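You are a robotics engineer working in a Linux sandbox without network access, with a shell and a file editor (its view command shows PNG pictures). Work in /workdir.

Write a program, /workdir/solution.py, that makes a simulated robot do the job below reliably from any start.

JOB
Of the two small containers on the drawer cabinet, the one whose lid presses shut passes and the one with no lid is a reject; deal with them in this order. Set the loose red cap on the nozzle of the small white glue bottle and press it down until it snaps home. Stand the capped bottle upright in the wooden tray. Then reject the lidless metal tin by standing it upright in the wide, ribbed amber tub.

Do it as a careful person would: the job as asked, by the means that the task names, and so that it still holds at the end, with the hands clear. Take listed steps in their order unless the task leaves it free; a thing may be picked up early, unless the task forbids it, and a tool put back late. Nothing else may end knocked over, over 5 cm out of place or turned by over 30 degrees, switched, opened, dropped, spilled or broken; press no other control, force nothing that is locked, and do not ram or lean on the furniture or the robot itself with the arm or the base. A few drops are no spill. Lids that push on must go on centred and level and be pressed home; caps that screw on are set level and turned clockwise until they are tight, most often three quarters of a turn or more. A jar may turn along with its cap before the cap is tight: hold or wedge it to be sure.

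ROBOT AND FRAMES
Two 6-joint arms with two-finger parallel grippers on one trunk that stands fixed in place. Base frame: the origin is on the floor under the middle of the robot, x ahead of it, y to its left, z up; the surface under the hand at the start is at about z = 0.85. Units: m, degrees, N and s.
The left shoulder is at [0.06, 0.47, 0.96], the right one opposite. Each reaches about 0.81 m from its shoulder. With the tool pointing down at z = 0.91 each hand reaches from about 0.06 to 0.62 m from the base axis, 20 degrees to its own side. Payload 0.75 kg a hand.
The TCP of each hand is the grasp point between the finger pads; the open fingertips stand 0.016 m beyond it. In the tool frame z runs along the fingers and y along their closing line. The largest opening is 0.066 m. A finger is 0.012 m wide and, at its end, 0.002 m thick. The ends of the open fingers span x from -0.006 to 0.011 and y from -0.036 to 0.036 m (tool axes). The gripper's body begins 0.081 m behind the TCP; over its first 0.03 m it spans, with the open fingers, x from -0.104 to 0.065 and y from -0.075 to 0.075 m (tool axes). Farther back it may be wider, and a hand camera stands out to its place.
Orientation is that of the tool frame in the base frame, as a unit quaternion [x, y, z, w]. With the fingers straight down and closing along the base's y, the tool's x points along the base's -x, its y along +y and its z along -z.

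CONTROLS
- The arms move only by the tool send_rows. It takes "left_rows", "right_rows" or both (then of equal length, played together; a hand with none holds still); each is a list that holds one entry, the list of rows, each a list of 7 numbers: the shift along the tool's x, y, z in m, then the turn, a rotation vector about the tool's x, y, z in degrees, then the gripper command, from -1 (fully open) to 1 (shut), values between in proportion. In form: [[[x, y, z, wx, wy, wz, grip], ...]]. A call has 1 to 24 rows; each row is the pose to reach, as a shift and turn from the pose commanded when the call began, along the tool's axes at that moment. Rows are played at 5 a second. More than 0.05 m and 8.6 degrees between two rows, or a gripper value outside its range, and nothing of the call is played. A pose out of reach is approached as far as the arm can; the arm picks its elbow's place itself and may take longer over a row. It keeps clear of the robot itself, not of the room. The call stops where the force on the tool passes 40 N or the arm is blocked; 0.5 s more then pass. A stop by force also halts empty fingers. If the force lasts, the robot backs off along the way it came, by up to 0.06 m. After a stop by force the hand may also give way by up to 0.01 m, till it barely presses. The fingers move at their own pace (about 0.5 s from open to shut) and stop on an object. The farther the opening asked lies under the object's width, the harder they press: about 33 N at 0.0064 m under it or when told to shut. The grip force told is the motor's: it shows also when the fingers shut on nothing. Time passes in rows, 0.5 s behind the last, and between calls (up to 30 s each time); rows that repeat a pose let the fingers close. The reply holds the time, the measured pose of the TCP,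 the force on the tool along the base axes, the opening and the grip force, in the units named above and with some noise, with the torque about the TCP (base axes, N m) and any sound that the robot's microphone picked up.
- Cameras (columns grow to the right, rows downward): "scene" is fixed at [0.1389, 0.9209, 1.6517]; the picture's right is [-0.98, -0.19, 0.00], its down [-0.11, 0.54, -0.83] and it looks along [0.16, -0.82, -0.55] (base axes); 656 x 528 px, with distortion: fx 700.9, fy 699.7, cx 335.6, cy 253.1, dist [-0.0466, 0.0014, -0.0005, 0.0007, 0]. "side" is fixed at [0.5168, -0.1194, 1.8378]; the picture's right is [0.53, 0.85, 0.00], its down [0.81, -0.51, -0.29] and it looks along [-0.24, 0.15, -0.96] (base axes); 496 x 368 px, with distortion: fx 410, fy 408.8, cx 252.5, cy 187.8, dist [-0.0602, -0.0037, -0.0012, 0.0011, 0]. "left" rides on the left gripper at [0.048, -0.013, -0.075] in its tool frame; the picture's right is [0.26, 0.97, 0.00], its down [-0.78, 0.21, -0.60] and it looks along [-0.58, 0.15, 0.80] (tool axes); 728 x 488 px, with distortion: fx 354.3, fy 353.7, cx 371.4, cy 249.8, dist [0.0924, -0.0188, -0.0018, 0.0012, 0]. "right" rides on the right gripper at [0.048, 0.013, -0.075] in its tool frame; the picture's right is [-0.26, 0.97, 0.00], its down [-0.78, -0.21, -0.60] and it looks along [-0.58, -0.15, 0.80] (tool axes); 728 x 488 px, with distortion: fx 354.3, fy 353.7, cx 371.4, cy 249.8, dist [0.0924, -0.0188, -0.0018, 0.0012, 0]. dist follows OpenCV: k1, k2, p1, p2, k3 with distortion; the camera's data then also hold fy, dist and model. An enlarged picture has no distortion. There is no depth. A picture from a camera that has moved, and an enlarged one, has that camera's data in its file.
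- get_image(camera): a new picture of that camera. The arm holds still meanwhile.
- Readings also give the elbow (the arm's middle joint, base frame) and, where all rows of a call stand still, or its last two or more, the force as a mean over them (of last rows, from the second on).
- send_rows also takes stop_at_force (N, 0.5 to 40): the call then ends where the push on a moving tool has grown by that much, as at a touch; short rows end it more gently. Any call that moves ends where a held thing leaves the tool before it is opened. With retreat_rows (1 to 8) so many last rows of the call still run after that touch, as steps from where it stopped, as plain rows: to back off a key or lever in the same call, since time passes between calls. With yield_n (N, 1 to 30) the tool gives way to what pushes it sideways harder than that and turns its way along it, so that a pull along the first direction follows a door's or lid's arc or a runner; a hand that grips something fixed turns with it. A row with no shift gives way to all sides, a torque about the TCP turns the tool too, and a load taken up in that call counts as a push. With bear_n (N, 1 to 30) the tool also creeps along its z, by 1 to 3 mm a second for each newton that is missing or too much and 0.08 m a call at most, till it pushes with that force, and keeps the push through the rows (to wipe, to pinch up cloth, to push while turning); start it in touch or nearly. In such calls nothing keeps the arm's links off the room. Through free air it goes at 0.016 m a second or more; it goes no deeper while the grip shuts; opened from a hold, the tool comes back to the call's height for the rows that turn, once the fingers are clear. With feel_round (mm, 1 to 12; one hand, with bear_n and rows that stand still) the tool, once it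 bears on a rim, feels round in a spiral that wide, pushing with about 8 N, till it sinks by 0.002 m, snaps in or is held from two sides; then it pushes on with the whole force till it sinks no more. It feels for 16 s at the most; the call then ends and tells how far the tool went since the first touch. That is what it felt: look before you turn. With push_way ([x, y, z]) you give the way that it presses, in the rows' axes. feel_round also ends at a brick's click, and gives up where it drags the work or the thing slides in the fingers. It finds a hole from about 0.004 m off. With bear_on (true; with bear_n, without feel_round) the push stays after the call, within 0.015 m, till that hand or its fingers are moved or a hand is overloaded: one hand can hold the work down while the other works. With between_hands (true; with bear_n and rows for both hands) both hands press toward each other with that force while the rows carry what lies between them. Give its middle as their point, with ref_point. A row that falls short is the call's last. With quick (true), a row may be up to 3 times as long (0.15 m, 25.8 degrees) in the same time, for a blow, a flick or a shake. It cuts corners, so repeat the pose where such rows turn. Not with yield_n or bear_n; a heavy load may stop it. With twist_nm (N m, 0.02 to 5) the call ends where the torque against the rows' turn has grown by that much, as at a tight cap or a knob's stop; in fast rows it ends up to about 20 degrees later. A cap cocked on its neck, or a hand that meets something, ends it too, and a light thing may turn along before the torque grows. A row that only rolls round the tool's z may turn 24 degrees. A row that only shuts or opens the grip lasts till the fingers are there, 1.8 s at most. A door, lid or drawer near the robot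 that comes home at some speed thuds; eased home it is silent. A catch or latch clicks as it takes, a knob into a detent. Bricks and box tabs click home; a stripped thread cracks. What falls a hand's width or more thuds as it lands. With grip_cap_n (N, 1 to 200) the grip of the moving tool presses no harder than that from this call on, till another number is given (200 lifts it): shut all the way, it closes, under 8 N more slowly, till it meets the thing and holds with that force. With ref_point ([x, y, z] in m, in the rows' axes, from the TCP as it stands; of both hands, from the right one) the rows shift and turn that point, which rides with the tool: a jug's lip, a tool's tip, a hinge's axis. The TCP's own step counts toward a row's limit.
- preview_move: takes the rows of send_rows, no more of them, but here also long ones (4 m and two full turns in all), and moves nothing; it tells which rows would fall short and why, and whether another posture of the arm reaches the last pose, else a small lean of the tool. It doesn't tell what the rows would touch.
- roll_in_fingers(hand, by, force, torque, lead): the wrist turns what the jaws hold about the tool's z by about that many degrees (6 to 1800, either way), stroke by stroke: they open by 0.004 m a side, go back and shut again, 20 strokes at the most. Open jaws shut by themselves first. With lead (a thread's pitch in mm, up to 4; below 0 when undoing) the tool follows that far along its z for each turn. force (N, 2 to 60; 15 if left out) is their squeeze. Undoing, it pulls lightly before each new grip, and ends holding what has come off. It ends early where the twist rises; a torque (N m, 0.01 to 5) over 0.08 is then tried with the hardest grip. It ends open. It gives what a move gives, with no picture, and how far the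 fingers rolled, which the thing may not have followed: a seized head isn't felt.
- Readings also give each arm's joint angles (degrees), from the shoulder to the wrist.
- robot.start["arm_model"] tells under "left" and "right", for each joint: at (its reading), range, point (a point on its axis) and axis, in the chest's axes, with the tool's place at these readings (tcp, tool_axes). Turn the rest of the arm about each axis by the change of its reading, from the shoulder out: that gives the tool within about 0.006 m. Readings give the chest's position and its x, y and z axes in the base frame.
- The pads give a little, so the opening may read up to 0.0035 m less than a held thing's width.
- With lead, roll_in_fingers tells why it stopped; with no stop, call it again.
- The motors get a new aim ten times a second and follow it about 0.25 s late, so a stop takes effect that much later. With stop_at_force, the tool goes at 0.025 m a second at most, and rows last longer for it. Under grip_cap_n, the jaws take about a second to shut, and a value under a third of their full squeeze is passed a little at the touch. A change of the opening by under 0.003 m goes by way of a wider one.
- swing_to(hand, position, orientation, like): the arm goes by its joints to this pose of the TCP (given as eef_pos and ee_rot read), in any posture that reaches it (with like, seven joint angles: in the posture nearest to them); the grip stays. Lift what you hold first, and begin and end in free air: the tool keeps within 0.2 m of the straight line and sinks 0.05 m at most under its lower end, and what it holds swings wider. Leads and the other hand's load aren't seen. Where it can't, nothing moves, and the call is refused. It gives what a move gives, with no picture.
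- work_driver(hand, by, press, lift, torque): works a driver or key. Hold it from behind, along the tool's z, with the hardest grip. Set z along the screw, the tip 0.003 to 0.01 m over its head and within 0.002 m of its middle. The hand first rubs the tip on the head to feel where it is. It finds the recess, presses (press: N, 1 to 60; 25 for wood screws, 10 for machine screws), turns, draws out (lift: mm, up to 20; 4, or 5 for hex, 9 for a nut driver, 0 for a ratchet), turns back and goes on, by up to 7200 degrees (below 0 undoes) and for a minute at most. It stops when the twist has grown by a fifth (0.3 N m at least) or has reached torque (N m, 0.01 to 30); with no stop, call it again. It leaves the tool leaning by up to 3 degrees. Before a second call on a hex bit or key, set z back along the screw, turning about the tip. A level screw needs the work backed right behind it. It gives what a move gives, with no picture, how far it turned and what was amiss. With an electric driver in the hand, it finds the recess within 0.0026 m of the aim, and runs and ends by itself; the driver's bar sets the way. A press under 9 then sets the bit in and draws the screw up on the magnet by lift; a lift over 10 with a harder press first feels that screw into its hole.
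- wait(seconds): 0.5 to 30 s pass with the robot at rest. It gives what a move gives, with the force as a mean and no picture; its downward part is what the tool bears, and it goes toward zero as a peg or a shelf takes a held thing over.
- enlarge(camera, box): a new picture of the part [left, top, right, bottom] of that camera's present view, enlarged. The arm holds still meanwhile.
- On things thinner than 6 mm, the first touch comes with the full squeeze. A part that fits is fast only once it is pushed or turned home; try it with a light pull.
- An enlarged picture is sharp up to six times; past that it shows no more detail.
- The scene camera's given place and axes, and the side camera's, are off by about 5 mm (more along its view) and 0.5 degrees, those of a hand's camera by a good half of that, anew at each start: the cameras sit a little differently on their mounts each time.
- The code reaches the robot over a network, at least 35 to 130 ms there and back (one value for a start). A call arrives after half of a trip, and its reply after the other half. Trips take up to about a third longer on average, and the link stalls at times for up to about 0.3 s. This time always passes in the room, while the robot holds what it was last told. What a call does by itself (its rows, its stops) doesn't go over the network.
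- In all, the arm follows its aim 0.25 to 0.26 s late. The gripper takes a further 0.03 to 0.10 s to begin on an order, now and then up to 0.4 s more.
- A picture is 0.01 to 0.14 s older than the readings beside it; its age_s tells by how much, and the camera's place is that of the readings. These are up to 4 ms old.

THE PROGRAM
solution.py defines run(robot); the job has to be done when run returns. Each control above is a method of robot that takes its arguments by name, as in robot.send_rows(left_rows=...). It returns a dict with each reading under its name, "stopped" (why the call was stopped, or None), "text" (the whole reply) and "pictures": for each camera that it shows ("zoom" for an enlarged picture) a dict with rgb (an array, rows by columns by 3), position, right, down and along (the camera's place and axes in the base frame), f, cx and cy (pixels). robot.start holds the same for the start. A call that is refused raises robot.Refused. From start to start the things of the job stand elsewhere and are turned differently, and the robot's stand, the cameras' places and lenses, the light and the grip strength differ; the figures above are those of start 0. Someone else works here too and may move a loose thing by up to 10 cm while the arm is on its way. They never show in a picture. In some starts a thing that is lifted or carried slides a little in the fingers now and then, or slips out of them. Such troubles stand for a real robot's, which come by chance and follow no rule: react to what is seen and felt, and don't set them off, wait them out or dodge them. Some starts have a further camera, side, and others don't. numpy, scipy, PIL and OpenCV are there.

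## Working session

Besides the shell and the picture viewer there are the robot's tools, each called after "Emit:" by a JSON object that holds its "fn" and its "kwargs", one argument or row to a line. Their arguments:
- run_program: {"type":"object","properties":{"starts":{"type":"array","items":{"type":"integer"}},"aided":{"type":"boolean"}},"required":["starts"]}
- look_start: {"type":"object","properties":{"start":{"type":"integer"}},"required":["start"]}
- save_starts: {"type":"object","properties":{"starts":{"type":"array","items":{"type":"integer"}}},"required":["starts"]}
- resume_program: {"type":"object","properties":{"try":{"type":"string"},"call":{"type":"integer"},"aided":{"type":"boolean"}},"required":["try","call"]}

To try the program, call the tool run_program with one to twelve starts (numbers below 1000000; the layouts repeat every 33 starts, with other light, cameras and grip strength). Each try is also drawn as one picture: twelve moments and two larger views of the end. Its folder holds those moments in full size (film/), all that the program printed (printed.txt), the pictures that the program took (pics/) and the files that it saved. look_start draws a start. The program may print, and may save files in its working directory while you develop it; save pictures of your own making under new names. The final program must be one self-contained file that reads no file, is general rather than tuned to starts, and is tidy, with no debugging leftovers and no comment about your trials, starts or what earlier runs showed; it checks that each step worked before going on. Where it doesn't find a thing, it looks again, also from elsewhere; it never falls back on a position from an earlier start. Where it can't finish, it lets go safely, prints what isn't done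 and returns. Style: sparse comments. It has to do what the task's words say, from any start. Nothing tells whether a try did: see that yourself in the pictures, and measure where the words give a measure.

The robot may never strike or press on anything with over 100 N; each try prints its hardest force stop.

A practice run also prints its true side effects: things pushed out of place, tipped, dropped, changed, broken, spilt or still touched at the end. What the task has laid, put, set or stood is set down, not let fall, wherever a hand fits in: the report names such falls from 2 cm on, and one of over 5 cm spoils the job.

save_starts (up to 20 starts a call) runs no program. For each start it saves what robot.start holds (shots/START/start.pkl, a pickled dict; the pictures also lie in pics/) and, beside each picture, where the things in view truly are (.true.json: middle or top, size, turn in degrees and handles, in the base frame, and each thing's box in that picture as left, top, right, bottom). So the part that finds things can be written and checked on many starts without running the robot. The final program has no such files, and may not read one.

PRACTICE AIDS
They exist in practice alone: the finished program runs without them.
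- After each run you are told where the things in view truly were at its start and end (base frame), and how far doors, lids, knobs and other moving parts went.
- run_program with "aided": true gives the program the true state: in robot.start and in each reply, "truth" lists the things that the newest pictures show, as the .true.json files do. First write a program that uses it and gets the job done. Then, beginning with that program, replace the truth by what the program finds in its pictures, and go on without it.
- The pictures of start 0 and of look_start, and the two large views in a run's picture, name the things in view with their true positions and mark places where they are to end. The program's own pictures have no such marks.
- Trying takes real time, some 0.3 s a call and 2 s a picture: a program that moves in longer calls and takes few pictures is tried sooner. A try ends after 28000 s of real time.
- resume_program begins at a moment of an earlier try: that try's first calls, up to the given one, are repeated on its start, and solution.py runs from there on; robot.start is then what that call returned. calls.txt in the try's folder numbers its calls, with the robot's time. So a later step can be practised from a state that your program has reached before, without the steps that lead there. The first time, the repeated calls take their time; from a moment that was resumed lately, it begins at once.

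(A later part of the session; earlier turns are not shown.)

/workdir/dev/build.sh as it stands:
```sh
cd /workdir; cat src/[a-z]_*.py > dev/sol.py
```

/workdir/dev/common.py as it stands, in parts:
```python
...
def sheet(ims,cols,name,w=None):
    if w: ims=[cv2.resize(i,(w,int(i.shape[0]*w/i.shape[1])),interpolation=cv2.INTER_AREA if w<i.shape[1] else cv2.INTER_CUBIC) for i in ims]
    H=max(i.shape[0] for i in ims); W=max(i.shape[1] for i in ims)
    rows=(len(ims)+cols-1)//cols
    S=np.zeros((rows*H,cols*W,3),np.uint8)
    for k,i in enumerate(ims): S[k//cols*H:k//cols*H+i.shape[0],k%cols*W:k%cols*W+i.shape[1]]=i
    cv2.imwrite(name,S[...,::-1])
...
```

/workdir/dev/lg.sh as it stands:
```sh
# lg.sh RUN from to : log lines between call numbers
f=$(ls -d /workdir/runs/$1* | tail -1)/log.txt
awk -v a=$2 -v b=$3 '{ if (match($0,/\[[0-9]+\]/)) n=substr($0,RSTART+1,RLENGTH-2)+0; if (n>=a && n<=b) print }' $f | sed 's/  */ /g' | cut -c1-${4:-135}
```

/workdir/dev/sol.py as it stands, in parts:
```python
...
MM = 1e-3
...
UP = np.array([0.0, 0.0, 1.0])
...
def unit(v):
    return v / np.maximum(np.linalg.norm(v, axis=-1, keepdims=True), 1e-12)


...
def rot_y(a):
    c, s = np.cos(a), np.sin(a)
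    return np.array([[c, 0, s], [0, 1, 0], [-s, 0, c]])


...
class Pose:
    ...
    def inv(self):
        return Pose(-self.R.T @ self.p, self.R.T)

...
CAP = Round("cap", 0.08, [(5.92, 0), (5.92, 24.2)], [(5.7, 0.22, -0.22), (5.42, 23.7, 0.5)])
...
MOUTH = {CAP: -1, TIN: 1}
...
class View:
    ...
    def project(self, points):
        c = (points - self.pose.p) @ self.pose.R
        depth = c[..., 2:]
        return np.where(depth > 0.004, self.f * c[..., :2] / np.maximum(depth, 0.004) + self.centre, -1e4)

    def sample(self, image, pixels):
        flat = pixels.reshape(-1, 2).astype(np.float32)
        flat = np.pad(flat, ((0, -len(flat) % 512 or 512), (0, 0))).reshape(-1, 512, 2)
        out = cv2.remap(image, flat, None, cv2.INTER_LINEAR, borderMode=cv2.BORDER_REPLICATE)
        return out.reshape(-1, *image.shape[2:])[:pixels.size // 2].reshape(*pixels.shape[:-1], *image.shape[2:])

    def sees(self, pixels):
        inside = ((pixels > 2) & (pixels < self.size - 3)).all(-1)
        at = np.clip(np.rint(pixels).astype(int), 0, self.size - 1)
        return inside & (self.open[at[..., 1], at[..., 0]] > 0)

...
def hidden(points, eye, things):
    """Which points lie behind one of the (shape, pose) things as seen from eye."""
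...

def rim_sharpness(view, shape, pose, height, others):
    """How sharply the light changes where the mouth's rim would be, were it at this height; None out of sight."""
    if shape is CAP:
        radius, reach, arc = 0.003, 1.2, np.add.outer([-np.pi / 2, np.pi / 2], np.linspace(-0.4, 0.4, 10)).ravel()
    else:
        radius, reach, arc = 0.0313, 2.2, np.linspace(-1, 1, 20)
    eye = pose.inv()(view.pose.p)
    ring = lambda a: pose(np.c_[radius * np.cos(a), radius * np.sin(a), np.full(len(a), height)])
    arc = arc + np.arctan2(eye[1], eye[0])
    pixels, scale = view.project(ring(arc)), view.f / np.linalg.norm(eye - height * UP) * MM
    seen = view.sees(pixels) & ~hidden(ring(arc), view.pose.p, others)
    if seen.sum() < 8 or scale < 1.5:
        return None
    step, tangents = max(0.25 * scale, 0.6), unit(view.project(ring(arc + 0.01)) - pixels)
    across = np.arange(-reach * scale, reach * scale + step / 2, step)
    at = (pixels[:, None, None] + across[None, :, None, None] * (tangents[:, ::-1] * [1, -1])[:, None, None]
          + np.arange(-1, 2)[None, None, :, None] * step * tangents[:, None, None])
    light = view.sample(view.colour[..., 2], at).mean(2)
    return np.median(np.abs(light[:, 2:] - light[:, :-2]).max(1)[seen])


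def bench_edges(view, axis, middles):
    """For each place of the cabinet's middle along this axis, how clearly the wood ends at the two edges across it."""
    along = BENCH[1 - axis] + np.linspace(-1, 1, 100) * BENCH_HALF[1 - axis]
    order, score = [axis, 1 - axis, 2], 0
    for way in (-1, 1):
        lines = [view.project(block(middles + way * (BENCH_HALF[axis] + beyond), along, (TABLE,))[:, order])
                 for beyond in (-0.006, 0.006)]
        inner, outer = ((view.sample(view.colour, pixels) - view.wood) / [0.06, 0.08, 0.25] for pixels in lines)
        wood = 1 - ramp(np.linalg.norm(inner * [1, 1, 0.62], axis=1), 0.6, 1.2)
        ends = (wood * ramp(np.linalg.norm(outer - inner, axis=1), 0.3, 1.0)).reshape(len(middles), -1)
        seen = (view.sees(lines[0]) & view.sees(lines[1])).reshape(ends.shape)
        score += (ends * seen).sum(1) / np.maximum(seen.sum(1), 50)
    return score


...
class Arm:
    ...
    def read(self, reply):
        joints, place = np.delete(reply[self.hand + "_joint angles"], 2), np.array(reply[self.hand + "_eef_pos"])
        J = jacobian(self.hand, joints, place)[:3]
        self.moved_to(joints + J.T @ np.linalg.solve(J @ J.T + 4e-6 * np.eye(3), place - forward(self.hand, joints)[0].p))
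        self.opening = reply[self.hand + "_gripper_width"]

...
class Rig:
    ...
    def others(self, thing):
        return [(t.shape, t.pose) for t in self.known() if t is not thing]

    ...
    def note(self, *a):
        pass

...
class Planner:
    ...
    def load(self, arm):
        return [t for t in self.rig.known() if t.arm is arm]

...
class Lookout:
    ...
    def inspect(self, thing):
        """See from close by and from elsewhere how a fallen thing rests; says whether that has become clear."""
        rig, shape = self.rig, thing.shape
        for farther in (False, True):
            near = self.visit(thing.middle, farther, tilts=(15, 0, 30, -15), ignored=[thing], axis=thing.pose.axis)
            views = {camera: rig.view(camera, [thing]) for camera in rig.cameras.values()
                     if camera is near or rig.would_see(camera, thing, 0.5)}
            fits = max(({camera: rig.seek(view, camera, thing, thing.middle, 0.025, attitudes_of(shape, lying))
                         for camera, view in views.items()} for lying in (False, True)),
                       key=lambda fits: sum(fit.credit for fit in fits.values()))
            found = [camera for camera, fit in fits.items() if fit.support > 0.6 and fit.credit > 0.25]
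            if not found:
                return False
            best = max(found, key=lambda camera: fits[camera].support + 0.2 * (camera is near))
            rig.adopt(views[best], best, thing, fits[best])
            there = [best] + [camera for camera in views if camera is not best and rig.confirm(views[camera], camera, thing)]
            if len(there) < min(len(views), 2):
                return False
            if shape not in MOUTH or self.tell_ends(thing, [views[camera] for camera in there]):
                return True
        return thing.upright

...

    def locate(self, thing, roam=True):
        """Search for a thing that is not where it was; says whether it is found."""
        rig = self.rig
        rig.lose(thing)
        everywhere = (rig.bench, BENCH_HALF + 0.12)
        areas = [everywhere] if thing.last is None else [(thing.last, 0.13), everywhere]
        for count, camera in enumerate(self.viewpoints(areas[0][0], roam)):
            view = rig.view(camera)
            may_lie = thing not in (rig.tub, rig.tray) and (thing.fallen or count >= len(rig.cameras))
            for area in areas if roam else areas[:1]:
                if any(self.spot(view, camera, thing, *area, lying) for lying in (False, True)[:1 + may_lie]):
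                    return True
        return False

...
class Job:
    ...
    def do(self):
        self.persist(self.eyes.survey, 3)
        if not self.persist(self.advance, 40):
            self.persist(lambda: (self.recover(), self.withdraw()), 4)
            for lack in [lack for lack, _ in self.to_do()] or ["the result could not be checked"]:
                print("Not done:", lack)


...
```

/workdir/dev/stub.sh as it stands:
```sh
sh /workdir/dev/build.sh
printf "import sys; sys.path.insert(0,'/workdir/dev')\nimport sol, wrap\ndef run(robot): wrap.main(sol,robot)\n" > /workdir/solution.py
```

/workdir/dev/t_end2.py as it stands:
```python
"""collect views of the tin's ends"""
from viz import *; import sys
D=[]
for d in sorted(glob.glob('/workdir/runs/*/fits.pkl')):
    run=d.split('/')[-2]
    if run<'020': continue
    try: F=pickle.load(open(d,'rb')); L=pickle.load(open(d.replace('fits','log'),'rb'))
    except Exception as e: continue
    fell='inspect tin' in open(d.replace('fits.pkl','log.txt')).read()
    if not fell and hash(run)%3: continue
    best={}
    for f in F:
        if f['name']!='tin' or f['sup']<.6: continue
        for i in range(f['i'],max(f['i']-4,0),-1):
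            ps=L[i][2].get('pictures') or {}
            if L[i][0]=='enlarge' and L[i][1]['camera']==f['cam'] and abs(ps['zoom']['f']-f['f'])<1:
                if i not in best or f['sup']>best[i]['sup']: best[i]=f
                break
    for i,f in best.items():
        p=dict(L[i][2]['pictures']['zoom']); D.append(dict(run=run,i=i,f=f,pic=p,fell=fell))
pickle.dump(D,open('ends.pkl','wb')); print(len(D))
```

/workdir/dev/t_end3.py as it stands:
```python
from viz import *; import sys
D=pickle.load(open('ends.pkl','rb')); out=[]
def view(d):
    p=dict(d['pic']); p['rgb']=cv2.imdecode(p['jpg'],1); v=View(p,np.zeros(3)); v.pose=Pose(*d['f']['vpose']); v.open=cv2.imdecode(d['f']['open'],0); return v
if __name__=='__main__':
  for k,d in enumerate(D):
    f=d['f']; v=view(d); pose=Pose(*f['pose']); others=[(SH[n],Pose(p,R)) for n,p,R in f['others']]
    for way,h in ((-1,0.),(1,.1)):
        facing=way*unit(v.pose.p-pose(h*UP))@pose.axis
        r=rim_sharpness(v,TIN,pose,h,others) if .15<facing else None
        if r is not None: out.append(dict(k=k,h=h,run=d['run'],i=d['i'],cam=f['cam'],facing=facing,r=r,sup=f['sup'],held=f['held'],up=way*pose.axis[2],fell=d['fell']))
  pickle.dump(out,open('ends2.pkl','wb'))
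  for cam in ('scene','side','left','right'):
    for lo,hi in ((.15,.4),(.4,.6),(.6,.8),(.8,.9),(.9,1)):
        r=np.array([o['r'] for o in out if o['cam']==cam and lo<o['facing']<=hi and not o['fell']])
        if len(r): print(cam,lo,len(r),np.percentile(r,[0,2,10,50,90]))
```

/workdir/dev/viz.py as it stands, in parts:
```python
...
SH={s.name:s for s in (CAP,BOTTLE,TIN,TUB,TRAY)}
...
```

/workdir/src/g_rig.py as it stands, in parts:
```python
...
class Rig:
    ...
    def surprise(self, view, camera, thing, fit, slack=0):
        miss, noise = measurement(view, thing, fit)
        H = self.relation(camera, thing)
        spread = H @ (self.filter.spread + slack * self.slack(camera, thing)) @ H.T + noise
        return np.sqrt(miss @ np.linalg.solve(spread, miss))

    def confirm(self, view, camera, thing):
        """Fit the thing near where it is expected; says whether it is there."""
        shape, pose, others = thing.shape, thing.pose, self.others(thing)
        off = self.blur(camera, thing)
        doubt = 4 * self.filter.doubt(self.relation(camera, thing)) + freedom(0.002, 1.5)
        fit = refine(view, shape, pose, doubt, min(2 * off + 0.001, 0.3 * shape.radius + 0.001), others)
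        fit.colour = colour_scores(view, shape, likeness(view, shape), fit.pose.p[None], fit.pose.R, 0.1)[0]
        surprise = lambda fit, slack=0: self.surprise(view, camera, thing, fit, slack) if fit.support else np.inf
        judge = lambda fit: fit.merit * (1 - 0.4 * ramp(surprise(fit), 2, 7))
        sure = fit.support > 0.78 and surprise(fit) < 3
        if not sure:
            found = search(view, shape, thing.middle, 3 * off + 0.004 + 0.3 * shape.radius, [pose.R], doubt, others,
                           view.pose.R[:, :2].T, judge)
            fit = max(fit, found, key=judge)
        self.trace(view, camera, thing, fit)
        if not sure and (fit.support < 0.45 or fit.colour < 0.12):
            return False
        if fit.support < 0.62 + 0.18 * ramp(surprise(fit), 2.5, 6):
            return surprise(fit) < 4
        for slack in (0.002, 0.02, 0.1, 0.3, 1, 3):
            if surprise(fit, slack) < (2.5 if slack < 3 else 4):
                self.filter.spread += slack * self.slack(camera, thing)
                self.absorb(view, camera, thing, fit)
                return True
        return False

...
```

View /workdir/v/a.png

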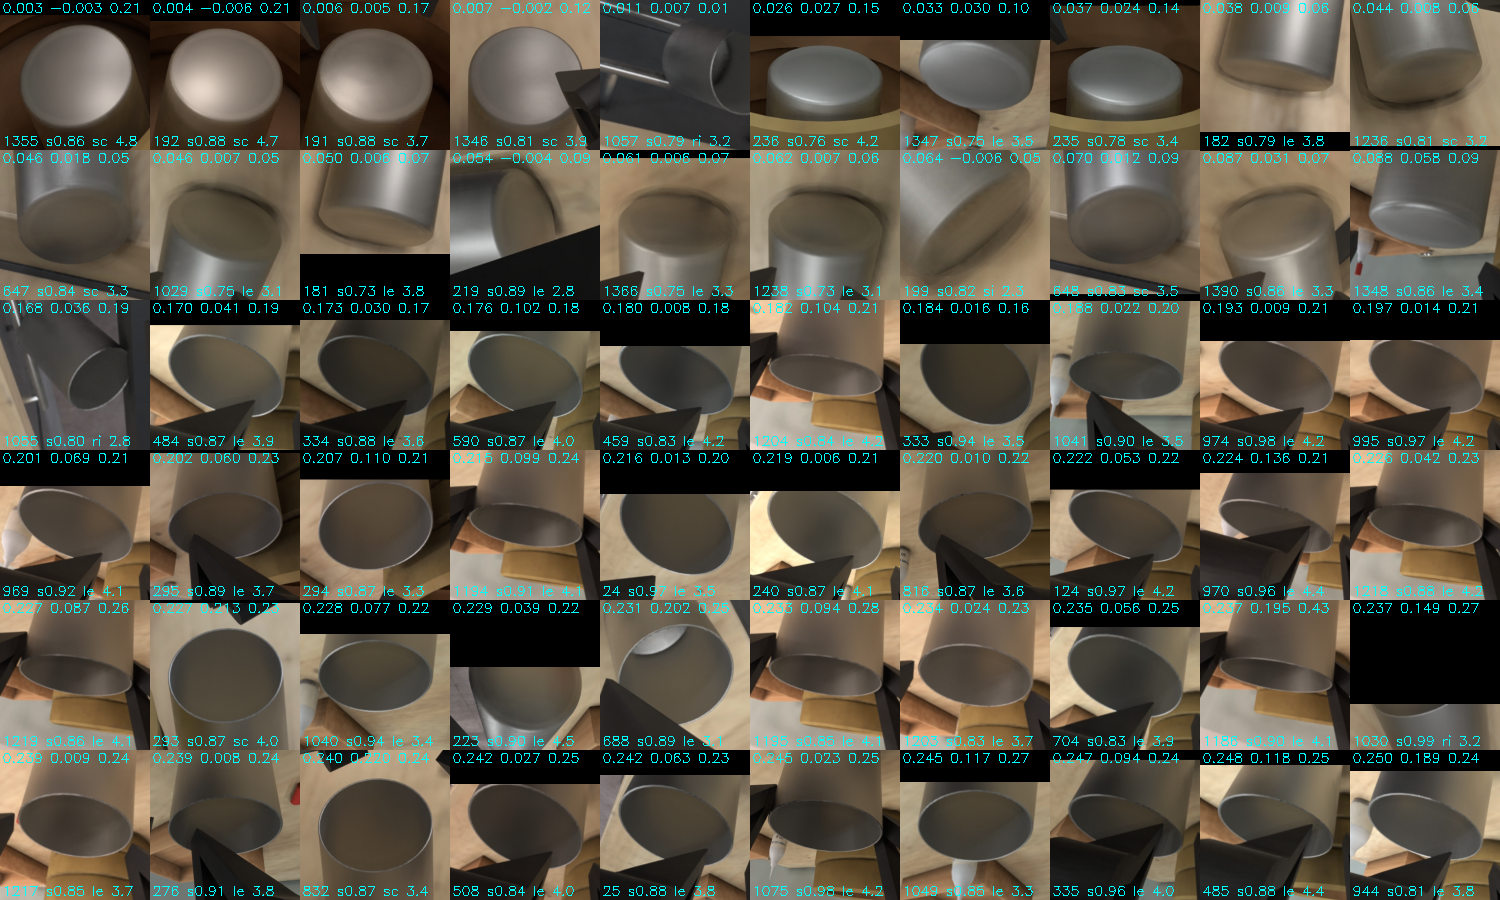

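```bash
cd /workdir; cp dev/sol.py dev/sol_old.py; python - <<'E'
p='src/d_search.py'; s=open(p).read()
a=s.index('def rim_sharpness'); b=s.index('def bench_edges')
s=s[:a]+'''def rim_drop(view, shape, pose, height, others):
    """How sharply the light drops inward where the mouth's rim would be, were it at this height; None out of sight."""
    if shape is CAP:
        radius, reach, arc = 0.003, 1.2, np.add.outer([-np.pi / 2, np.pi / 2], np.linspace(-0.4, 0.4, 10)).ravel()
    else:
        radius, reach, arc = 0.0313, 3.2, np.linspace(-1.1, 1.1, 22)
    eye = pose.inv()(view.pose.p)
    ring = lambda a: pose(np.c_[radius * np.cos(a), radius * np.sin(a), np.full(len(a), height)])
    arc = arc + np.arctan2(eye[1], eye[0])
    pixels, scale = view.project(ring(arc)), view.f / np.linalg.norm(eye - height * UP) * MM
    seen = view.sees(pixels) & ~hidden(ring(arc), view.pose.p, others)
    if seen.sum() < 8 or scale < 1.5:
        return None
    step, tangents = max(0.25 * scale, 0.6), unit(view.project(ring(arc + 0.01)) - pixels)
    inward = tangents[:, ::-1] * [1, -1] * np.sign(eye[2] - height)
    across = np.arange(-reach * scale, reach * scale + step / 2, step)
    at = (pixels[:, None, None] + across[None, :, None, None] * inward[:, None, None]
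          + np.linspace(-1, 1, 5)[None, None, :, None] * reach * step * tangents[:, None, None])
    light = view.sample(view.colour[..., 2], at).mean(2)
    return np.median((light[:, :-2] - light[:, 2:]).max(1)[seen])


def way_up(view, shape, pose, others):
    """Which way the top of a thing lies, told by its mouth; the clearer the picture shows it, the longer."""
    for way, height in ((-pose.axis, 0.0), (pose.axis, shape.height)):
        if 0.22 < unit(view.pose.p - pose(height * UP)) @ way < 0.9:
            drop = rim_drop(view, shape, pose, height, others)
            if drop is not None:
                return way * MOUTH[shape] * np.log(np.clip(drop / 0.125, 0.5, 2))
    return np.zeros(3)


'''+s[b:]
open(p,'w').write(s)
p='src/i_job.py'; s=open(p).read()
a=s.index('            if shape not in MOUTH or self.tell_ends'); b=s.index('    def locate(')
s=s[:a]+'''            if shape not in MOUTH or self.tell_ends(thing, [(views[c], fits[c].pose) for c in there if c in found]):
                return True
        return thing.upright

    def tell_ends(self, thing, sightings):
        """Turn the thing's model so that its mouth is where the (view, pose) sightings show it, if they do."""
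        shape, pose = thing.shape, thing.pose
        votes = sum(way_up(view, shape, seen, self.rig.others(thing)) @ pose.axis for view, seen in sightings)
        self.rig.note("end", pose.axis, [round(way_up(view, shape, seen, self.rig.others(thing)) @ pose.axis, 2) for view, seen in sightings])
        if votes < -0.3:
            thing.local = pose * Pose(shape.height * UP, rot_y(np.pi))
        return abs(votes) > 0.3

'''+s[b:]
open(p,'w').write(s)
E
sh dev/build.sh; cd dev; sed "s/'tin'/'cap'/; s/inspect tin/inspect cap/; s/ends.pkl/endsc.pkl/" t_end2.py > t_end2c.py; python t_end2c.py; cat > t_end7.py <<'E'
from t_end3 import *; import sol_old
D=pickle.load(open('endsc.pkl','rb')); R=[]
for k,d in enumerate(D):
    f=d['f']
    if f['held']: continue
    v=view(d); pose=Pose(*f['pose']); others=[(SH[n],Pose(p,R)) for n,p,R in f['others']]
    for way,h in ((-1,0.),(1,CAP.height)):
        facing=way*unit(v.pose.p-pose(h*UP))@pose.axis
        if .22<facing<.9 and (r:=rim_drop(v,CAP,pose,h,others)) is not None: R.append((r,sol_old.rim_sharpness(v,sol_old.CAP,pose,h,others),facing,k,h))
R.sort(key=lambda r:-max(r[:2])); print(len(R)); ims=[]
for r,g,facing,k,h in R[:40]:
    d=D[k]; v=view(d); pose=Pose(*d['f']['pose'])
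    a=np.linspace(0,6.3,20); px=v.project(pose(np.c_[.006*np.cos(a),.006*np.sin(a),0*a+h])); c=(px.min(0)+px.max(0))/2; hh=np.ptp(px,axis=0).max()*.8; kk=60/hh; oo=c-hh
    im=cv2.warpAffine(v.rgb,np.array([[kk,0,-kk*oo[0]],[0,kk,-kk*oo[1]]]),(120,120))
    cv2.putText(im,f"{r:.2f} {g:.2f} {facing:.1f}",(2,12),0,.42,(0,255,255),1); ims.append(im)
sheet(ims,10,'/workdir/v/a.png')
E
python t_end7.py
```

```text
638
227
```

View /workdir/v/a.png

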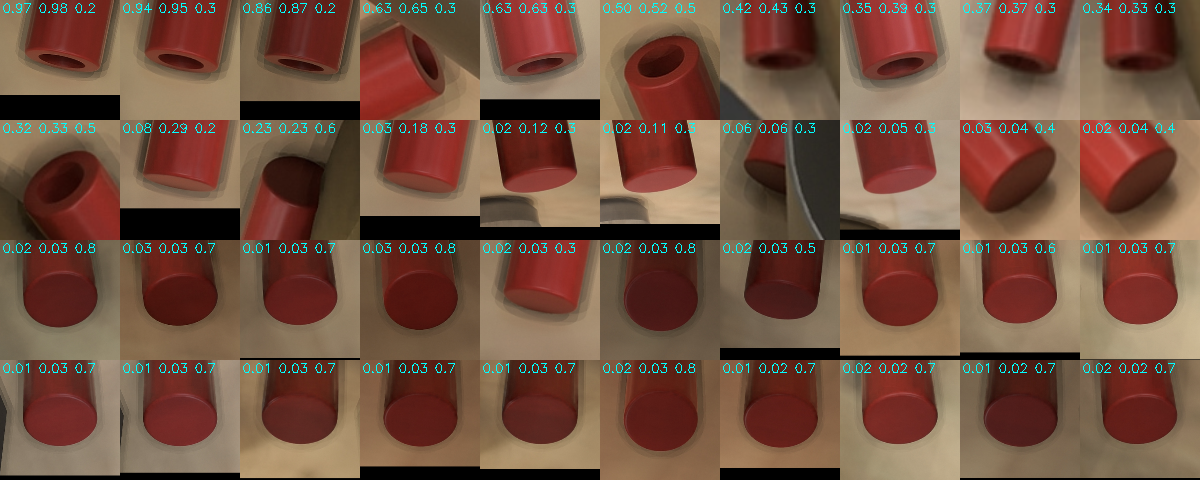

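```bash
cd /workdir; sh dev/lg.sh 047_start216 76 250 120 | grep -v -E '^ \[' | sed 's/tub\[[^]]*\] //; s/tray\[[^]]*\] //; s/bottle\[[^]]*\]//' | head -90
```

```text
[76] grip 0.0628 0.0635
[78] bite 0.0129 0.013
[78] << pick tin None tin[3.2 1.1 0.6] 
[78] >> set_down tin t=32
[79] STOPPED stopped in row 12 (left hand): the held thing left the tool; the commanded pose is now the measured one
[80] Trouble: stopped in row 12 (left hand): the held thing left the tool; the commanded pose is now the measured one
[80] error Stopped
[80] >> recover t=32
[82] << recover None 
[82] >> locate tin t=32
[84] >> inspect tin t=37
[88] end [-0.8 0.6 0. ] 0.5125 0.0669 770.1
[88] << inspect tin True tin[2.9 2.1 1.5] 
[88] << locate tin True tin[2.9 2.1 1.5] 
[88] choose tin -inf
[88] choose tin -inf
[88] choose tin -inf
[88] >> stand_up tin t=55
[88] choose tin 0.0002 right 75.0 [44.7 50. 58.5 47.2 33.5 39.7]
[88] >> pick tin t=56
[108] Trouble: there is no room at the tin
[108] error Trouble
[108] >> recover t=61
[110] << recover None tin[ 1.2 -5.2 0.5] 
[110] choose tin -inf
[110] choose tin -inf
[110] choose tin -inf
[110] >> stand_up tin t=65
[110] choose tin -0.0226 left 90.0 [34.3 50.3 45.2 19.9 81.9 7.6]
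[110] >> pick tin t=66
[131] grip 0.0622 0.0635
[133] bite 0.0273 0.0272
[133] << pick tin None tin[ 1.7 -1.2 0.5] 
[133] >> set_down tin t=70
[144] down 0.002 [ 0.7 0.2 -1.2]
[145] down 0.005 [ 0.2 0. -1.3]
[145] >> release tin t=72
[147] << release tin None tin[0.5 1.8 0. ] 
[147] << set_down tin None tin[0.5 1.8 0. ] 
[147] << stand_up tin None tin[0.5 1.8 0. ] 
[147] choose tin -0.0131 left 50.0 [ 48.2 11.9 110.2 -56.7 16.6 67.5]
[147] >> pick tin t=75
[163] grip 0.0625 0.0635
[165] bite 0.0134 0.013
[165] << pick tin None tin[2.5 0.9 0.4] 
[165] >> set_down tin t=83
[166] STOPPED stopped in row 11 (left hand): the held thing left the tool; the commanded pose is now the measured one
[167] Trouble: stopped in row 11 (left hand): the held thing left the tool; the commanded pose is now the measured one
[167] error Stopped
[167] >> recover t=83
[169] << recover None 
[169] >> locate tin t=83
[171] >> inspect tin t=87
[175] end [-0.6 -0.8 0. ] 0.5058 0.0683 754.1
[175] end [ 0.6 0.8 -0. ] 0.3526 0.4366 2828.6
[175] << inspect tin True tin[2.3 2.4 1.5] 
[175] << locate tin True tin[2.3 2.4 1.5] 
[175] choose tin -inf
[175] choose tin -inf
[175] choose tin -inf
[175] >> stand_up tin t=102
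[175] choose tin -inf
[175] >> shift tin t=103
[175] choose tin 0.0165 left 60.0 [ 48.1 17.8 105.5 -3.5 26.8 5.8]
[175] choose tin 0.0165 left 60.0 [ 51.5 14.8 110.2 -7.6 25.4 12.5]
[175] choose tin 0.0163 left 60.0 [50.9 21.4 99.6 -6. 29.2 10.3]
[175] choose tin 0.0188 right 50.0 [ 70.3 49.7 57.8 -50.6 74.4 -38.2]
[175] choose tin 0.0175 right 50.0 [ 66.9 41.5 71.1 -46.3 73.7 -44.5]
[175] choose tin 0.0159 left 60.0 [47.6 31.9 81.7 -2.2 36.4 4. ]
[175] choose tin 0.0105 left 105.0 [ 37.8 32.2 77.8 -16.1 60.5 -84.2]
[175] >> pick tin t=105
[193] grip 0.0622 0.0635
[195] bite 0.0251 0.025
[195] << pick tin None tin[2. 2.7 0.2] 
[195] >> set_down tin t=107
[206] down 0.002 [ 0.1 -1. 0.1]
[207] down 0.005 [ 0.8 -0.6 -0.9]
[207] >> release tin t=110
[209] << release tin None tin[ 6.9 7.3 -0.2] 
[209] << set_down tin None tin[ 6.9 7.3 -0.2] 
[209] << shift tin True tin[ 6.9 7.3 -0.2] 
[209] << stand_up tin None tin[ 6.9 7.3 -0.2] 
[209] choose tin -inf
[209] choose tin -inf
[209] choose tin -0.0046 left 50.0 [ 64.5 18.1 115.9 -75.9 36.4 -110.6]
[209] >> pick tin t=123
[225] grip 0.0626 0.0635
[227] bite 0.0318 0.0311
[227] << pick tin None tin[ 3.7 7.2 -0.6] 
[227] >> set_down tin t=129
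```

```bash
cd /workdir; python - <<'E'
p='src/g_rig.py'; s=open(p).read()
s=s.replace('''        for slack in (0.002, 0.02, 0.1, 0.3, 1, 3):
            if surprise(fit, slack) < (2.5 if slack < 3 else 4):
''','''        most = 20 if thing.arm and thing.arm is camera.arm and fit.firm > 0.6 else 3
        for slack in (0.002, 0.02, 0.1, 0.3, 1, 3, most):
            if surprise(fit, slack) < (2.5 if slack < most else 4):
''')
open(p,'w').write(s)
E
sh dev/stub.sh
```

```text
(no output)
```

Emit:
{"fn": "run_program", "kwargs": {
  "starts": [205,198,200,201,202,203,206,207,208,211,212,213],
  "aided": true
}}

```text
start 205: the program ran to its end; ended at 204 s after 106 calls; force stops 0; side effects: none; picture: runs/048_start205/film.png
truly, at the start (base frame, m): labelled thin-glue bottle middle [0.487, -0.097, 0.902], turned 87.0 degrees; wooden tray top [0.535, -0.24, 0.858], turned 88.0 degrees; swab tin middle [0.445, 0.098, 0.9], turned 129.0 degrees; wax tub top [0.673, 0.077, 0.862], turned -131.0 degrees; nozzle cap middle [0.415, 0.0, 0.862], turned 90.0 degrees; wooden tray middle [0.535, -0.24, 0.875], turned 90.0 degrees; lid middle [0.48, 0.42, 1.033], turned -100.0 degrees; wood-glue bottle middle [0.48, 0.42, 0.944], turned -100.0 degrees; amber glue tub middle [0.673, 0.077, 0.907], turned -131.0 degrees
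truly, at the end (base frame, m): labelled thin-glue bottle middle [0.536, -0.236, 0.91], turned 77.0 degrees; wooden tray top [0.535, -0.24, 0.858], turned 88.0 degrees; swab tin middle [0.667, 0.084, 0.912], turned 129.0 degrees; wax tub top [0.673, 0.077, 0.862], turned -131.0 degrees; lid middle [0.48, 0.42, 1.033], turned -100.0 degrees; wood-glue bottle middle [0.48, 0.42, 0.944], turned -100.0 degrees; nozzle cap middle [0.536, -0.236, 0.953], turned 74.0 degrees
truly, parts that move: top abrasives cabinet drawer slides from 0 (shut) to 385 (open) mm: 0 at the start, 0 to 0 on the way, 0 at the end
[51] SOUND snap

start 198: the program ran to its end; ended at 250 s after 142 calls; force stops 0; side effects: none; picture: runs/048_start198/film.png
truly, at the start (base frame, m): labelled thin-glue bottle middle [0.306, 0.008, 0.902], turned -41.0 degrees; wooden tray top [0.435, -0.19, 0.858], turned 88.0 degrees; swab tin middle [0.33, 0.156, 0.9], turned 150.0 degrees; wax tub top [0.562, 0.107, 0.862], turned 56.0 degrees; nozzle cap middle [0.315, 0.05, 0.862], turned 90.0 degrees; wooden tray middle [0.435, -0.19, 0.875], turned 90.0 degrees; amber glue tub middle [0.562, 0.107, 0.907], turned 56.0 degrees; lid middle [0.48, 0.47, 1.033], turned -100.0 degrees; top abrasives cabinet drawer middle [0.471, -0.03, 0.719], slid to 0.0 (shut 0.0, open 0.385)
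truly, at the end (base frame, m): labelled thin-glue bottle middle [0.437, -0.189, 0.91], turned -61.0 degrees; wooden tray top [0.435, -0.19, 0.858], turned 88.0 degrees; swab tin middle [0.562, 0.105, 0.912], turned 161.0 degrees; wax tub top [0.563, 0.106, 0.862], turned 56.0 degrees; nozzle cap middle [0.437, -0.189, 0.953], turned 91.0 degrees; wooden tray middle [0.435, -0.19, 0.875], turned 90.0 degrees; lid middle [0.48, 0.47, 1.033], turned -100.0 degrees; wood-glue bottle middle [0.48, 0.47, 0.944], turned -100.0 degrees
truly, parts that move: top abrasives cabinet drawer slides from 0 (shut) to 385 (open) mm: 0 at the start, 0 to 0 on the way, 0 at the end; second abrasives cabinet drawer slides from 0 (shut) to 385 (open) mm: 0 at the start, 0 to 0 on the way, 0 at the end
[53] SOUND snap

start 200: the program ran to its end; ended at 187 s after 97 calls; force stops 0; side effects: none; picture: runs/048_start200/film.png
truly, at the start (base frame, m): labelled thin-glue bottle middle [0.463, -0.1, 0.902], turned 21.0 degrees; wooden tray top [0.414, -0.24, 0.858], turned 88.0 degrees; swab tin middle [0.346, 0.097, 0.9], turned 68.0 degrees; wax tub top [0.506, 0.078, 0.862], turned 88.0 degrees; nozzle cap middle [0.294, 0.0, 0.862], turned 90.0 degrees; wooden tray middle [0.414, -0.24, 0.875], turned 90.0 degrees; amber glue tub middle [0.506, 0.078, 0.907], turned 88.0 degrees; lid middle [0.48, 0.42, 1.033], turned -100.0 degrees; wood-glue bottle middle [0.48, 0.42, 0.944], turned -100.0 degrees; teaspoon middle [0.614, -0.33, 0.857], turned 90.0 degrees; top abrasives cabinet drawer middle [0.471, -0.08, 0.719], slid to 0.0 (shut 0.0, open 0.385)
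truly, at the end (base frame, m): labelled thin-glue bottle middle [0.416, -0.239, 0.91], turned 11.0 degrees; wooden tray top [0.414, -0.24, 0.858], turned 88.0 degrees; swab tin middle [0.509, 0.077, 0.912], turned 78.0 degrees; wax tub top [0.506, 0.078, 0.862], turned 88.0 degrees; nozzle cap middle [0.416, -0.239, 0.953], turned 60.0 degrees; wooden tray middle [0.414, -0.24, 0.875], turned 90.0 degrees; lid middle [0.48, 0.42, 1.033], turned -100.0 degrees; wood-glue bottle middle [0.48, 0.42, 0.944], turned -100.0 degrees; amber glue tub middle [0.506, 0.078, 0.907], turned 88.0 degrees
truly, parts that move: top abrasives cabinet drawer slides from 0 (shut) to 385 (open) mm: 0 at the start, 0 to 0 on the way, 0 at the end; second abrasives cabinet drawer slides from 0 (shut) to 385 (open) mm: 0 at the start, 0 to 0 on the way, 0 at the end
[39] SOUND snap

start 201: the program ran to its end; ended at 181 s after 100 calls; force stops 0; side effects: none; picture: runs/048_start201/film.png
truly, at the start (base frame, m): labelled thin-glue bottle middle [0.465, -0.032, 0.902], turned 42.0 degrees; wooden tray top [0.427, -0.19, 0.858], turned 88.0 degrees; swab tin middle [0.312, 0.154, 0.9], turned 20.0 degrees; wax tub top [0.538, 0.137, 0.862], turned 155.0 degrees; nozzle cap middle [0.307, 0.05, 0.862], turned 90.0 degrees; wooden tray middle [0.427, -0.19, 0.875], turned 90.0 degrees; amber glue tub middle [0.538, 0.137, 0.907], turned 155.0 degrees; lid middle [0.48, 0.47, 1.033], turned -100.0 degrees; wood-glue bottle middle [0.48, 0.47, 0.944], turned -100.0 degrees
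truly, at the end (base frame, m): labelled thin-glue bottle middle [0.43, -0.189, 0.91], turned 32.0 degrees; wooden tray top [0.427, -0.19, 0.858], turned 88.0 degrees; swab tin middle [0.538, 0.136, 0.912], turned 40.0 degrees; wax tub top [0.538, 0.137, 0.862], turned 155.0 degrees; nozzle cap middle [0.43, -0.189, 0.953], turned 70.0 degrees; wooden tray middle [0.427, -0.19, 0.875], turned 90.0 degrees; lid middle [0.48, 0.47, 1.033], turned -100.0 degrees; wood-glue bottle middle [0.48, 0.47, 0.944], turned -100.0 degrees
truly, parts that move: top abrasives cabinet drawer slides from 0 (shut) to 385 (open) mm: 0 at the start, 0 to 0 on the way, 0 at the end; second abrasives cabinet drawer slides from 0 (shut) to 385 (open) mm: 0 at the start, 0 to 0 on the way, 0 at the end
[46] SOUND snap

start 202: the program ran to its end; ended at 216 s after 117 calls; force stops 0; side effects: none; picture: runs/048_start202/film.png
truly, at the start (base frame, m): labelled thin-glue bottle middle [0.362, -0.048, 0.902], turned -74.0 degrees; wooden tray top [0.544, -0.29, 0.858], turned 88.0 degrees; swab tin middle [0.316, 0.073, 0.9], turned -92.0 degrees; wax tub top [0.55, 0.05, 0.862], turned 91.0 degrees; nozzle cap middle [0.424, -0.05, 0.862], turned 90.0 degrees; amber glue tub middle [0.55, 0.05, 0.907], turned 91.0 degrees; lid middle [0.48, 0.37, 1.033], turned -100.0 degrees; wooden tray middle [0.544, -0.29, 0.875], turned 90.0 degrees; wood-glue bottle middle [0.48, 0.37, 0.944], turned -100.0 degrees
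truly, at the end (base frame, m): labelled thin-glue bottle middle [0.546, -0.291, 0.91], turned -104.0 degrees; wooden tray top [0.544, -0.29, 0.858], turned 88.0 degrees; swab tin middle [0.551, 0.047, 0.912], turned -71.0 degrees; wax tub top [0.55, 0.05, 0.862], turned 91.0 degrees; lid middle [0.48, 0.37, 1.033], turned -100.0 degrees; wood-glue bottle middle [0.48, 0.37, 0.944], turned -100.0 degrees; nozzle cap middle [0.546, -0.291, 0.953], turned 11.0 degrees
truly, parts that move: top abrasives cabinet drawer slides from 0 (shut) to 385 (open) mm: 0 at the start, 0 to 0 on the way, 0 at the end; second abrasives cabinet drawer slides from 0 (shut) to 385 (open) mm: 0 at the start, 0 to 0 on the way, 0 at the end
[49] SOUND snap
[81] Trouble: the tin has been moved

start 203: the program ran to its end; ended at 232 s after 125 calls; force stops 0; side effects: none; picture: runs/048_start203/film.png
truly, at the start (base frame, m): labelled thin-glue bottle middle [0.495, -0.096, 0.902], turned -3.0 degrees; wooden tray top [0.439, -0.24, 0.858], turned 88.0 degrees; swab tin middle [0.311, 0.109, 0.9], turned -139.0 degrees; wax tub top [0.513, 0.044, 0.862], turned -175.0 degrees; nozzle cap middle [0.319, 0.0, 0.862], turned 90.0 degrees; wooden tray middle [0.439, -0.24, 0.875], turned 90.0 degrees; amber glue tub middle [0.513, 0.044, 0.907], turned -175.0 degrees; lid middle [0.48, 0.42, 1.033], turned -100.0 degrees; wood-glue bottle middle [0.48, 0.42, 0.944], turned -100.0 degrees; teaspoon middle [0.639, -0.33, 0.857], turned 90.0 degrees; top abrasives cabinet drawer middle [0.471, -0.08, 0.719], slid to 0.0 (shut 0.0, open 0.385)
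truly, at the end (base frame, m): labelled thin-glue bottle middle [0.443, -0.237, 0.91], turned -12.0 degrees; wooden tray top [0.439, -0.24, 0.858], turned 88.0 degrees; swab tin middle [0.516, 0.04, 0.912], turned -117.0 degrees; wax tub top [0.514, 0.043, 0.862], turned -175.0 degrees; nozzle cap middle [0.443, -0.237, 0.953], turned 56.0 degrees; wooden tray middle [0.439, -0.24, 0.875], turned 90.0 degrees; lid middle [0.48, 0.42, 1.033], turned -100.0 degrees; wood-glue bottle middle [0.48, 0.42, 0.944], turned -100.0 degrees
truly, parts that move: top abrasives cabinet drawer slides from 0 (shut) to 385 (open) mm: 0 at the start, 0 to 0 on the way, 0 at the end; second abrasives cabinet drawer slides from 0 (shut) to 385 (open) mm: 0 at the start, 0 to 0 on the way, 0 at the end
[53] SOUND snap
[84] Trouble: the tin has been moved

start 206: the program ran to its end; ended at 178 s after 96 calls; force stops 0; side effects: none; picture: runs/048_start206/film.png
truly, at the start (base frame, m): labelled thin-glue bottle middle [0.306, -0.184, 0.902], turned -31.0 degrees; wooden tray top [0.446, -0.24, 0.858], turned 88.0 degrees; swab tin middle [0.313, 0.083, 0.9], turned 85.0 degrees; wax tub top [0.508, 0.064, 0.862], turned -16.0 degrees; nozzle cap middle [0.326, 0.0, 0.862], turned 90.0 degrees; wooden tray middle [0.446, -0.24, 0.875], turned 90.0 degrees; amber glue tub middle [0.508, 0.064, 0.907], turned -16.0 degrees; lid middle [0.48, 0.42, 1.033], turned -100.0 degrees; top abrasives cabinet drawer middle [0.471, -0.08, 0.719], slid to 0.0 (shut 0.0, open 0.385); wood-glue bottle middle [0.48, 0.42, 0.944], turned -100.0 degrees; teaspoon middle [0.646, -0.33, 0.857], turned 90.0 degrees
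truly, at the end (base frame, m): labelled thin-glue bottle middle [0.447, -0.238, 0.91], turned -50.0 degrees; wooden tray top [0.446, -0.24, 0.858], turned 88.0 degrees; swab tin middle [0.511, 0.064, 0.912], turned 105.0 degrees; wax tub top [0.508, 0.064, 0.862], turned -17.0 degrees; nozzle cap middle [0.447, -0.238, 0.953], turned 51.0 degrees; lid middle [0.48, 0.42, 1.033], turned -100.0 degrees; wooden tray middle [0.446, -0.24, 0.875], turned 90.0 degrees; wood-glue bottle middle [0.48, 0.42, 0.944], turned -100.0 degrees; amber glue tub middle [0.508, 0.064, 0.907], turned -17.0 degrees
truly, parts that move: top abrasives cabinet drawer slides from 0 (shut) to 385 (open) mm: 0 at the start, 0 to 0 on the way, 0 at the end; second abrasives cabinet drawer slides from 0 (shut) to 385 (open) mm: 0 at the start, 0 to 0 on the way, 0 at the end
[42] SOUND snap

start 207: the program ran to its end; ended at 193 s after 104 calls; force stops 0; side effects: none; picture: runs/048_start207/film.png
truly, at the start (base frame, m): labelled thin-glue bottle middle [0.392, 0.11, 0.902], turned 14.0 degrees; wooden tray top [0.48, -0.201, 0.858], turned 88.0 degrees; swab tin middle [0.314, 0.151, 0.9], turned 11.0 degrees; wax tub top [0.538, 0.13, 0.862], turned -5.0 degrees; nozzle cap middle [0.36, 0.039, 0.862], turned 90.0 degrees; lid middle [0.48, 0.42, 1.033], turned -100.0 degrees; wooden tray middle [0.48, -0.201, 0.875], turned 90.0 degrees; amber glue tub middle [0.538, 0.13, 0.907], turned -5.0 degrees; wood-glue bottle middle [0.48, 0.42, 0.944], turned -100.0 degrees; top abrasives cabinet drawer middle [0.471, -0.08, 0.719], slid to 0.0 (shut 0.0, open 0.385)
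truly, at the end (base frame, m): labelled thin-glue bottle middle [0.478, -0.198, 0.91], turned -17.0 degrees; wooden tray top [0.48, -0.201, 0.858], turned 88.0 degrees; swab tin middle [0.541, 0.128, 0.912], turned 21.0 degrees; wax tub top [0.539, 0.129, 0.862], turned -5.0 degrees; nozzle cap middle [0.478, -0.198, 0.953], turned 60.0 degrees; lid middle [0.48, 0.42, 1.033], turned -100.0 degrees; wooden tray middle [0.48, -0.201, 0.875], turned 90.0 degrees; wood-glue bottle middle [0.48, 0.42, 0.944], turned -100.0 degrees
truly, parts that move: top abrasives cabinet drawer slides from 0 (shut) to 385 (open) mm: 0 at the start, 0 to 0 on the way, 0 at the end; second abrasives cabinet drawer slides from 0 (shut) to 385 (open) mm: 0 at the start, 0 to 0 on the way, 0 at the end
[50] SOUND snap

start 208: the program ran to its end; ended at 239 s after 132 calls; force stops 0; side effects: none; picture: runs/048_start208/film.png
truly, at the start (base frame, m): labelled thin-glue bottle middle [0.367, -0.056, 0.902], turned -69.0 degrees; wooden tray top [0.53, -0.251, 0.858], turned 88.0 degrees; swab tin middle [0.403, 0.12, 0.9], turned 95.0 degrees; wax tub top [0.583, 0.066, 0.862], turned 15.0 degrees; nozzle cap middle [0.41, -0.011, 0.862], turned 90.0 degrees; wooden tray middle [0.53, -0.251, 0.875], turned 90.0 degrees; amber glue tub middle [0.583, 0.066, 0.907], turned 15.0 degrees; wood-glue bottle middle [0.53, 0.37, 0.944], turned -100.0 degrees; top abrasives cabinet drawer middle [0.521, -0.13, 0.719], slid to 0.0 (shut 0.0, open 0.385)
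truly, at the end (base frame, m): labelled thin-glue bottle middle [0.532, -0.248, 0.91], turned -89.0 degrees; wooden tray top [0.53, -0.251, 0.858], turned 88.0 degrees; swab tin middle [0.586, 0.066, 0.912], turned 108.0 degrees; wax tub top [0.583, 0.066, 0.862], turned 15.0 degrees; nozzle cap middle [0.532, -0.248, 0.953], turned 80.0 degrees; wood-glue bottle middle [0.53, 0.37, 0.944], turned -100.0 degrees; wooden tray middle [0.53, -0.251, 0.875], turned 90.0 degrees
truly, parts that move: top abrasives cabinet drawer slides from 0 (shut) to 385 (open) mm: 0 at the start, 0 to 0 on the way, 0 at the end; second abrasives cabinet drawer slides from 0 (shut) to 385 (open) mm: 0 at the start, 0 to 0 on the way, 0 at the end
[45] SOUND snap

start 211: the program ran to its end; ended at 216 s after 115 calls; force stops 0; side effects: none; picture: runs/048_start211/film.png
truly, at the start (base frame, m): labelled thin-glue bottle middle [0.31, 0.054, 0.902], turned 38.0 degrees; wooden tray top [0.48, -0.201, 0.858], turned 88.0 degrees; swab tin middle [0.317, 0.141, 0.9], turned -1.0 degrees; wax tub top [0.517, 0.088, 0.862], turned -129.0 degrees; nozzle cap middle [0.36, 0.039, 0.862], turned 90.0 degrees; wooden tray middle [0.48, -0.201, 0.875], turned 90.0 degrees; amber glue tub middle [0.517, 0.088, 0.907], turned -129.0 degrees; lid middle [0.48, 0.42, 1.033], turned -100.0 degrees; wood-glue bottle middle [0.48, 0.42, 0.944], turned -100.0 degrees; top abrasives cabinet drawer middle [0.471, -0.08, 0.719], slid to 0.0 (shut 0.0, open 0.385)
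truly, at the end (base frame, m): labelled thin-glue bottle middle [0.485, -0.201, 0.91], turned 8.0 degrees; wooden tray top [0.48, -0.201, 0.858], turned 88.0 degrees; swab tin middle [0.517, 0.086, 0.912], turned 0.0 degrees; wax tub top [0.517, 0.088, 0.862], turned -129.0 degrees; nozzle cap middle [0.485, -0.201, 0.953], turned 30.0 degrees; lid middle [0.48, 0.42, 1.033], turned -100.0 degrees; wooden tray middle [0.48, -0.201, 0.875], turned 90.0 degrees; wood-glue bottle middle [0.48, 0.42, 0.944], turned -100.0 degrees; amber glue tub middle [0.517, 0.088, 0.907], turned -129.0 degrees
truly, parts that move: top abrasives cabinet drawer slides from 0 (shut) to 385 (open) mm: 0 at the start, 0 to 0 on the way, 0 at the end; second abrasives cabinet drawer slides from 0 (shut) to 385 (open) mm: 0 at the start, 0 to 0 on the way, 0 at the end
[47] SOUND snap
[78] Trouble: the tin has been moved

start 212: the program ran to its end; ended at 230 s after 90 calls; force stops 0; side effects: spare thin glue tipped; picture: runs/048_start212/film.png
truly, at the start (base frame, m): labelled thin-glue bottle middle [0.577, 0.04, 0.902], turned -136.0 degrees; wooden tray top [0.53, -0.137, 0.858], turned 88.0 degrees; swab tin middle [0.377, 0.207, 0.9], turned -50.0 degrees; wax tub top [0.56, 0.191, 0.862], turned -92.0 degrees; nozzle cap middle [0.41, 0.103, 0.862], turned 90.0 degrees; amber glue tub middle [0.56, 0.191, 0.907], turned -92.0 degrees; wooden tray middle [0.53, -0.137, 0.875], turned 90.0 degrees; lid middle [0.53, 0.47, 1.033], turned -100.0 degrees; wood-glue bottle middle [0.53, 0.47, 0.944], turned -100.0 degrees
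truly, at the end (base frame, m): labelled thin-glue bottle middle [0.485, -0.149, 0.874], turned 177.0 degrees; wooden tray top [0.53, -0.137, 0.858], turned 88.0 degrees; swab tin middle [0.377, 0.207, 0.9], turned -50.0 degrees; wax tub top [0.56, 0.191, 0.862], turned -92.0 degrees; nozzle cap middle [0.483, -0.192, 0.874], turned -3.0 degrees; lid middle [0.53, 0.47, 1.033], turned -100.0 degrees
truly, parts that move: top abrasives cabinet drawer slides from 0 (shut) to 385 (open) mm: 0 at the start, 0 to 0 on the way, 0 at the end; second abrasives cabinet drawer slides from 0 (shut) to 385 (open) mm: 0 at the start, 0 to 0 on the way, 0 at the end
[47] SOUND snap
[62] SOUND thud
[67] Trouble: the bottle is not where it was
[83] Trouble: there is no way to stand the bottle up
[85] Trouble: there is no way to stand the bottle up
[86] Trouble: there is no way to stand the bottle up
[87] Trouble: there is no way to stand the bottle up
[88] Trouble: there is no way to stand the bottle up
[90] Not done: the bottle is not in the tray
[90] Not done: the tin is not in the tub

start 213: the program ran to its end; ended at 182 s after 100 calls; force stops 0; side effects: none; picture: runs/048_start213/film.png
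truly, at the start (base frame, m): labelled thin-glue bottle middle [0.37, -0.089, 0.902], turned 34.0 degrees; wooden tray top [0.417, -0.24, 0.858], turned 88.0 degrees; swab tin middle [0.305, 0.155, 0.9], turned -109.0 degrees; wax tub top [0.547, 0.061, 0.862], turned -65.0 degrees; nozzle cap middle [0.297, 0.0, 0.862], turned 90.0 degrees; wooden tray middle [0.417, -0.24, 0.875], turned 90.0 degrees; amber glue tub middle [0.547, 0.061, 0.907], turned -65.0 degrees; lid middle [0.48, 0.42, 1.033], turned -100.0 degrees; wood-glue bottle middle [0.48, 0.42, 0.944], turned -100.0 degrees
truly, at the end (base frame, m): labelled thin-glue bottle middle [0.421, -0.239, 0.91], turned 13.0 degrees; wooden tray top [0.417, -0.24, 0.858], turned 88.0 degrees; swab tin middle [0.549, 0.057, 0.912], turned -99.0 degrees; wax tub top [0.547, 0.061, 0.862], turned -65.0 degrees; nozzle cap middle [0.421, -0.239, 0.953], turned 58.0 degrees; wooden tray middle [0.417, -0.24, 0.875], turned 90.0 degrees; lid middle [0.48, 0.42, 1.033], turned -100.0 degrees; wood-glue bottle middle [0.48, 0.42, 0.944], turned -100.0 degrees
truly, parts that move: top abrasives cabinet drawer slides from 0 (shut) to 385 (open) mm: 0 at the start, 0 to 0 on the way, 0 at the end; second abrasives cabinet drawer slides from 0 (shut) to 385 (open) mm: 0 at the start, 0 to 0 on the way, 0 at the end
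[44] SOUND snap
```

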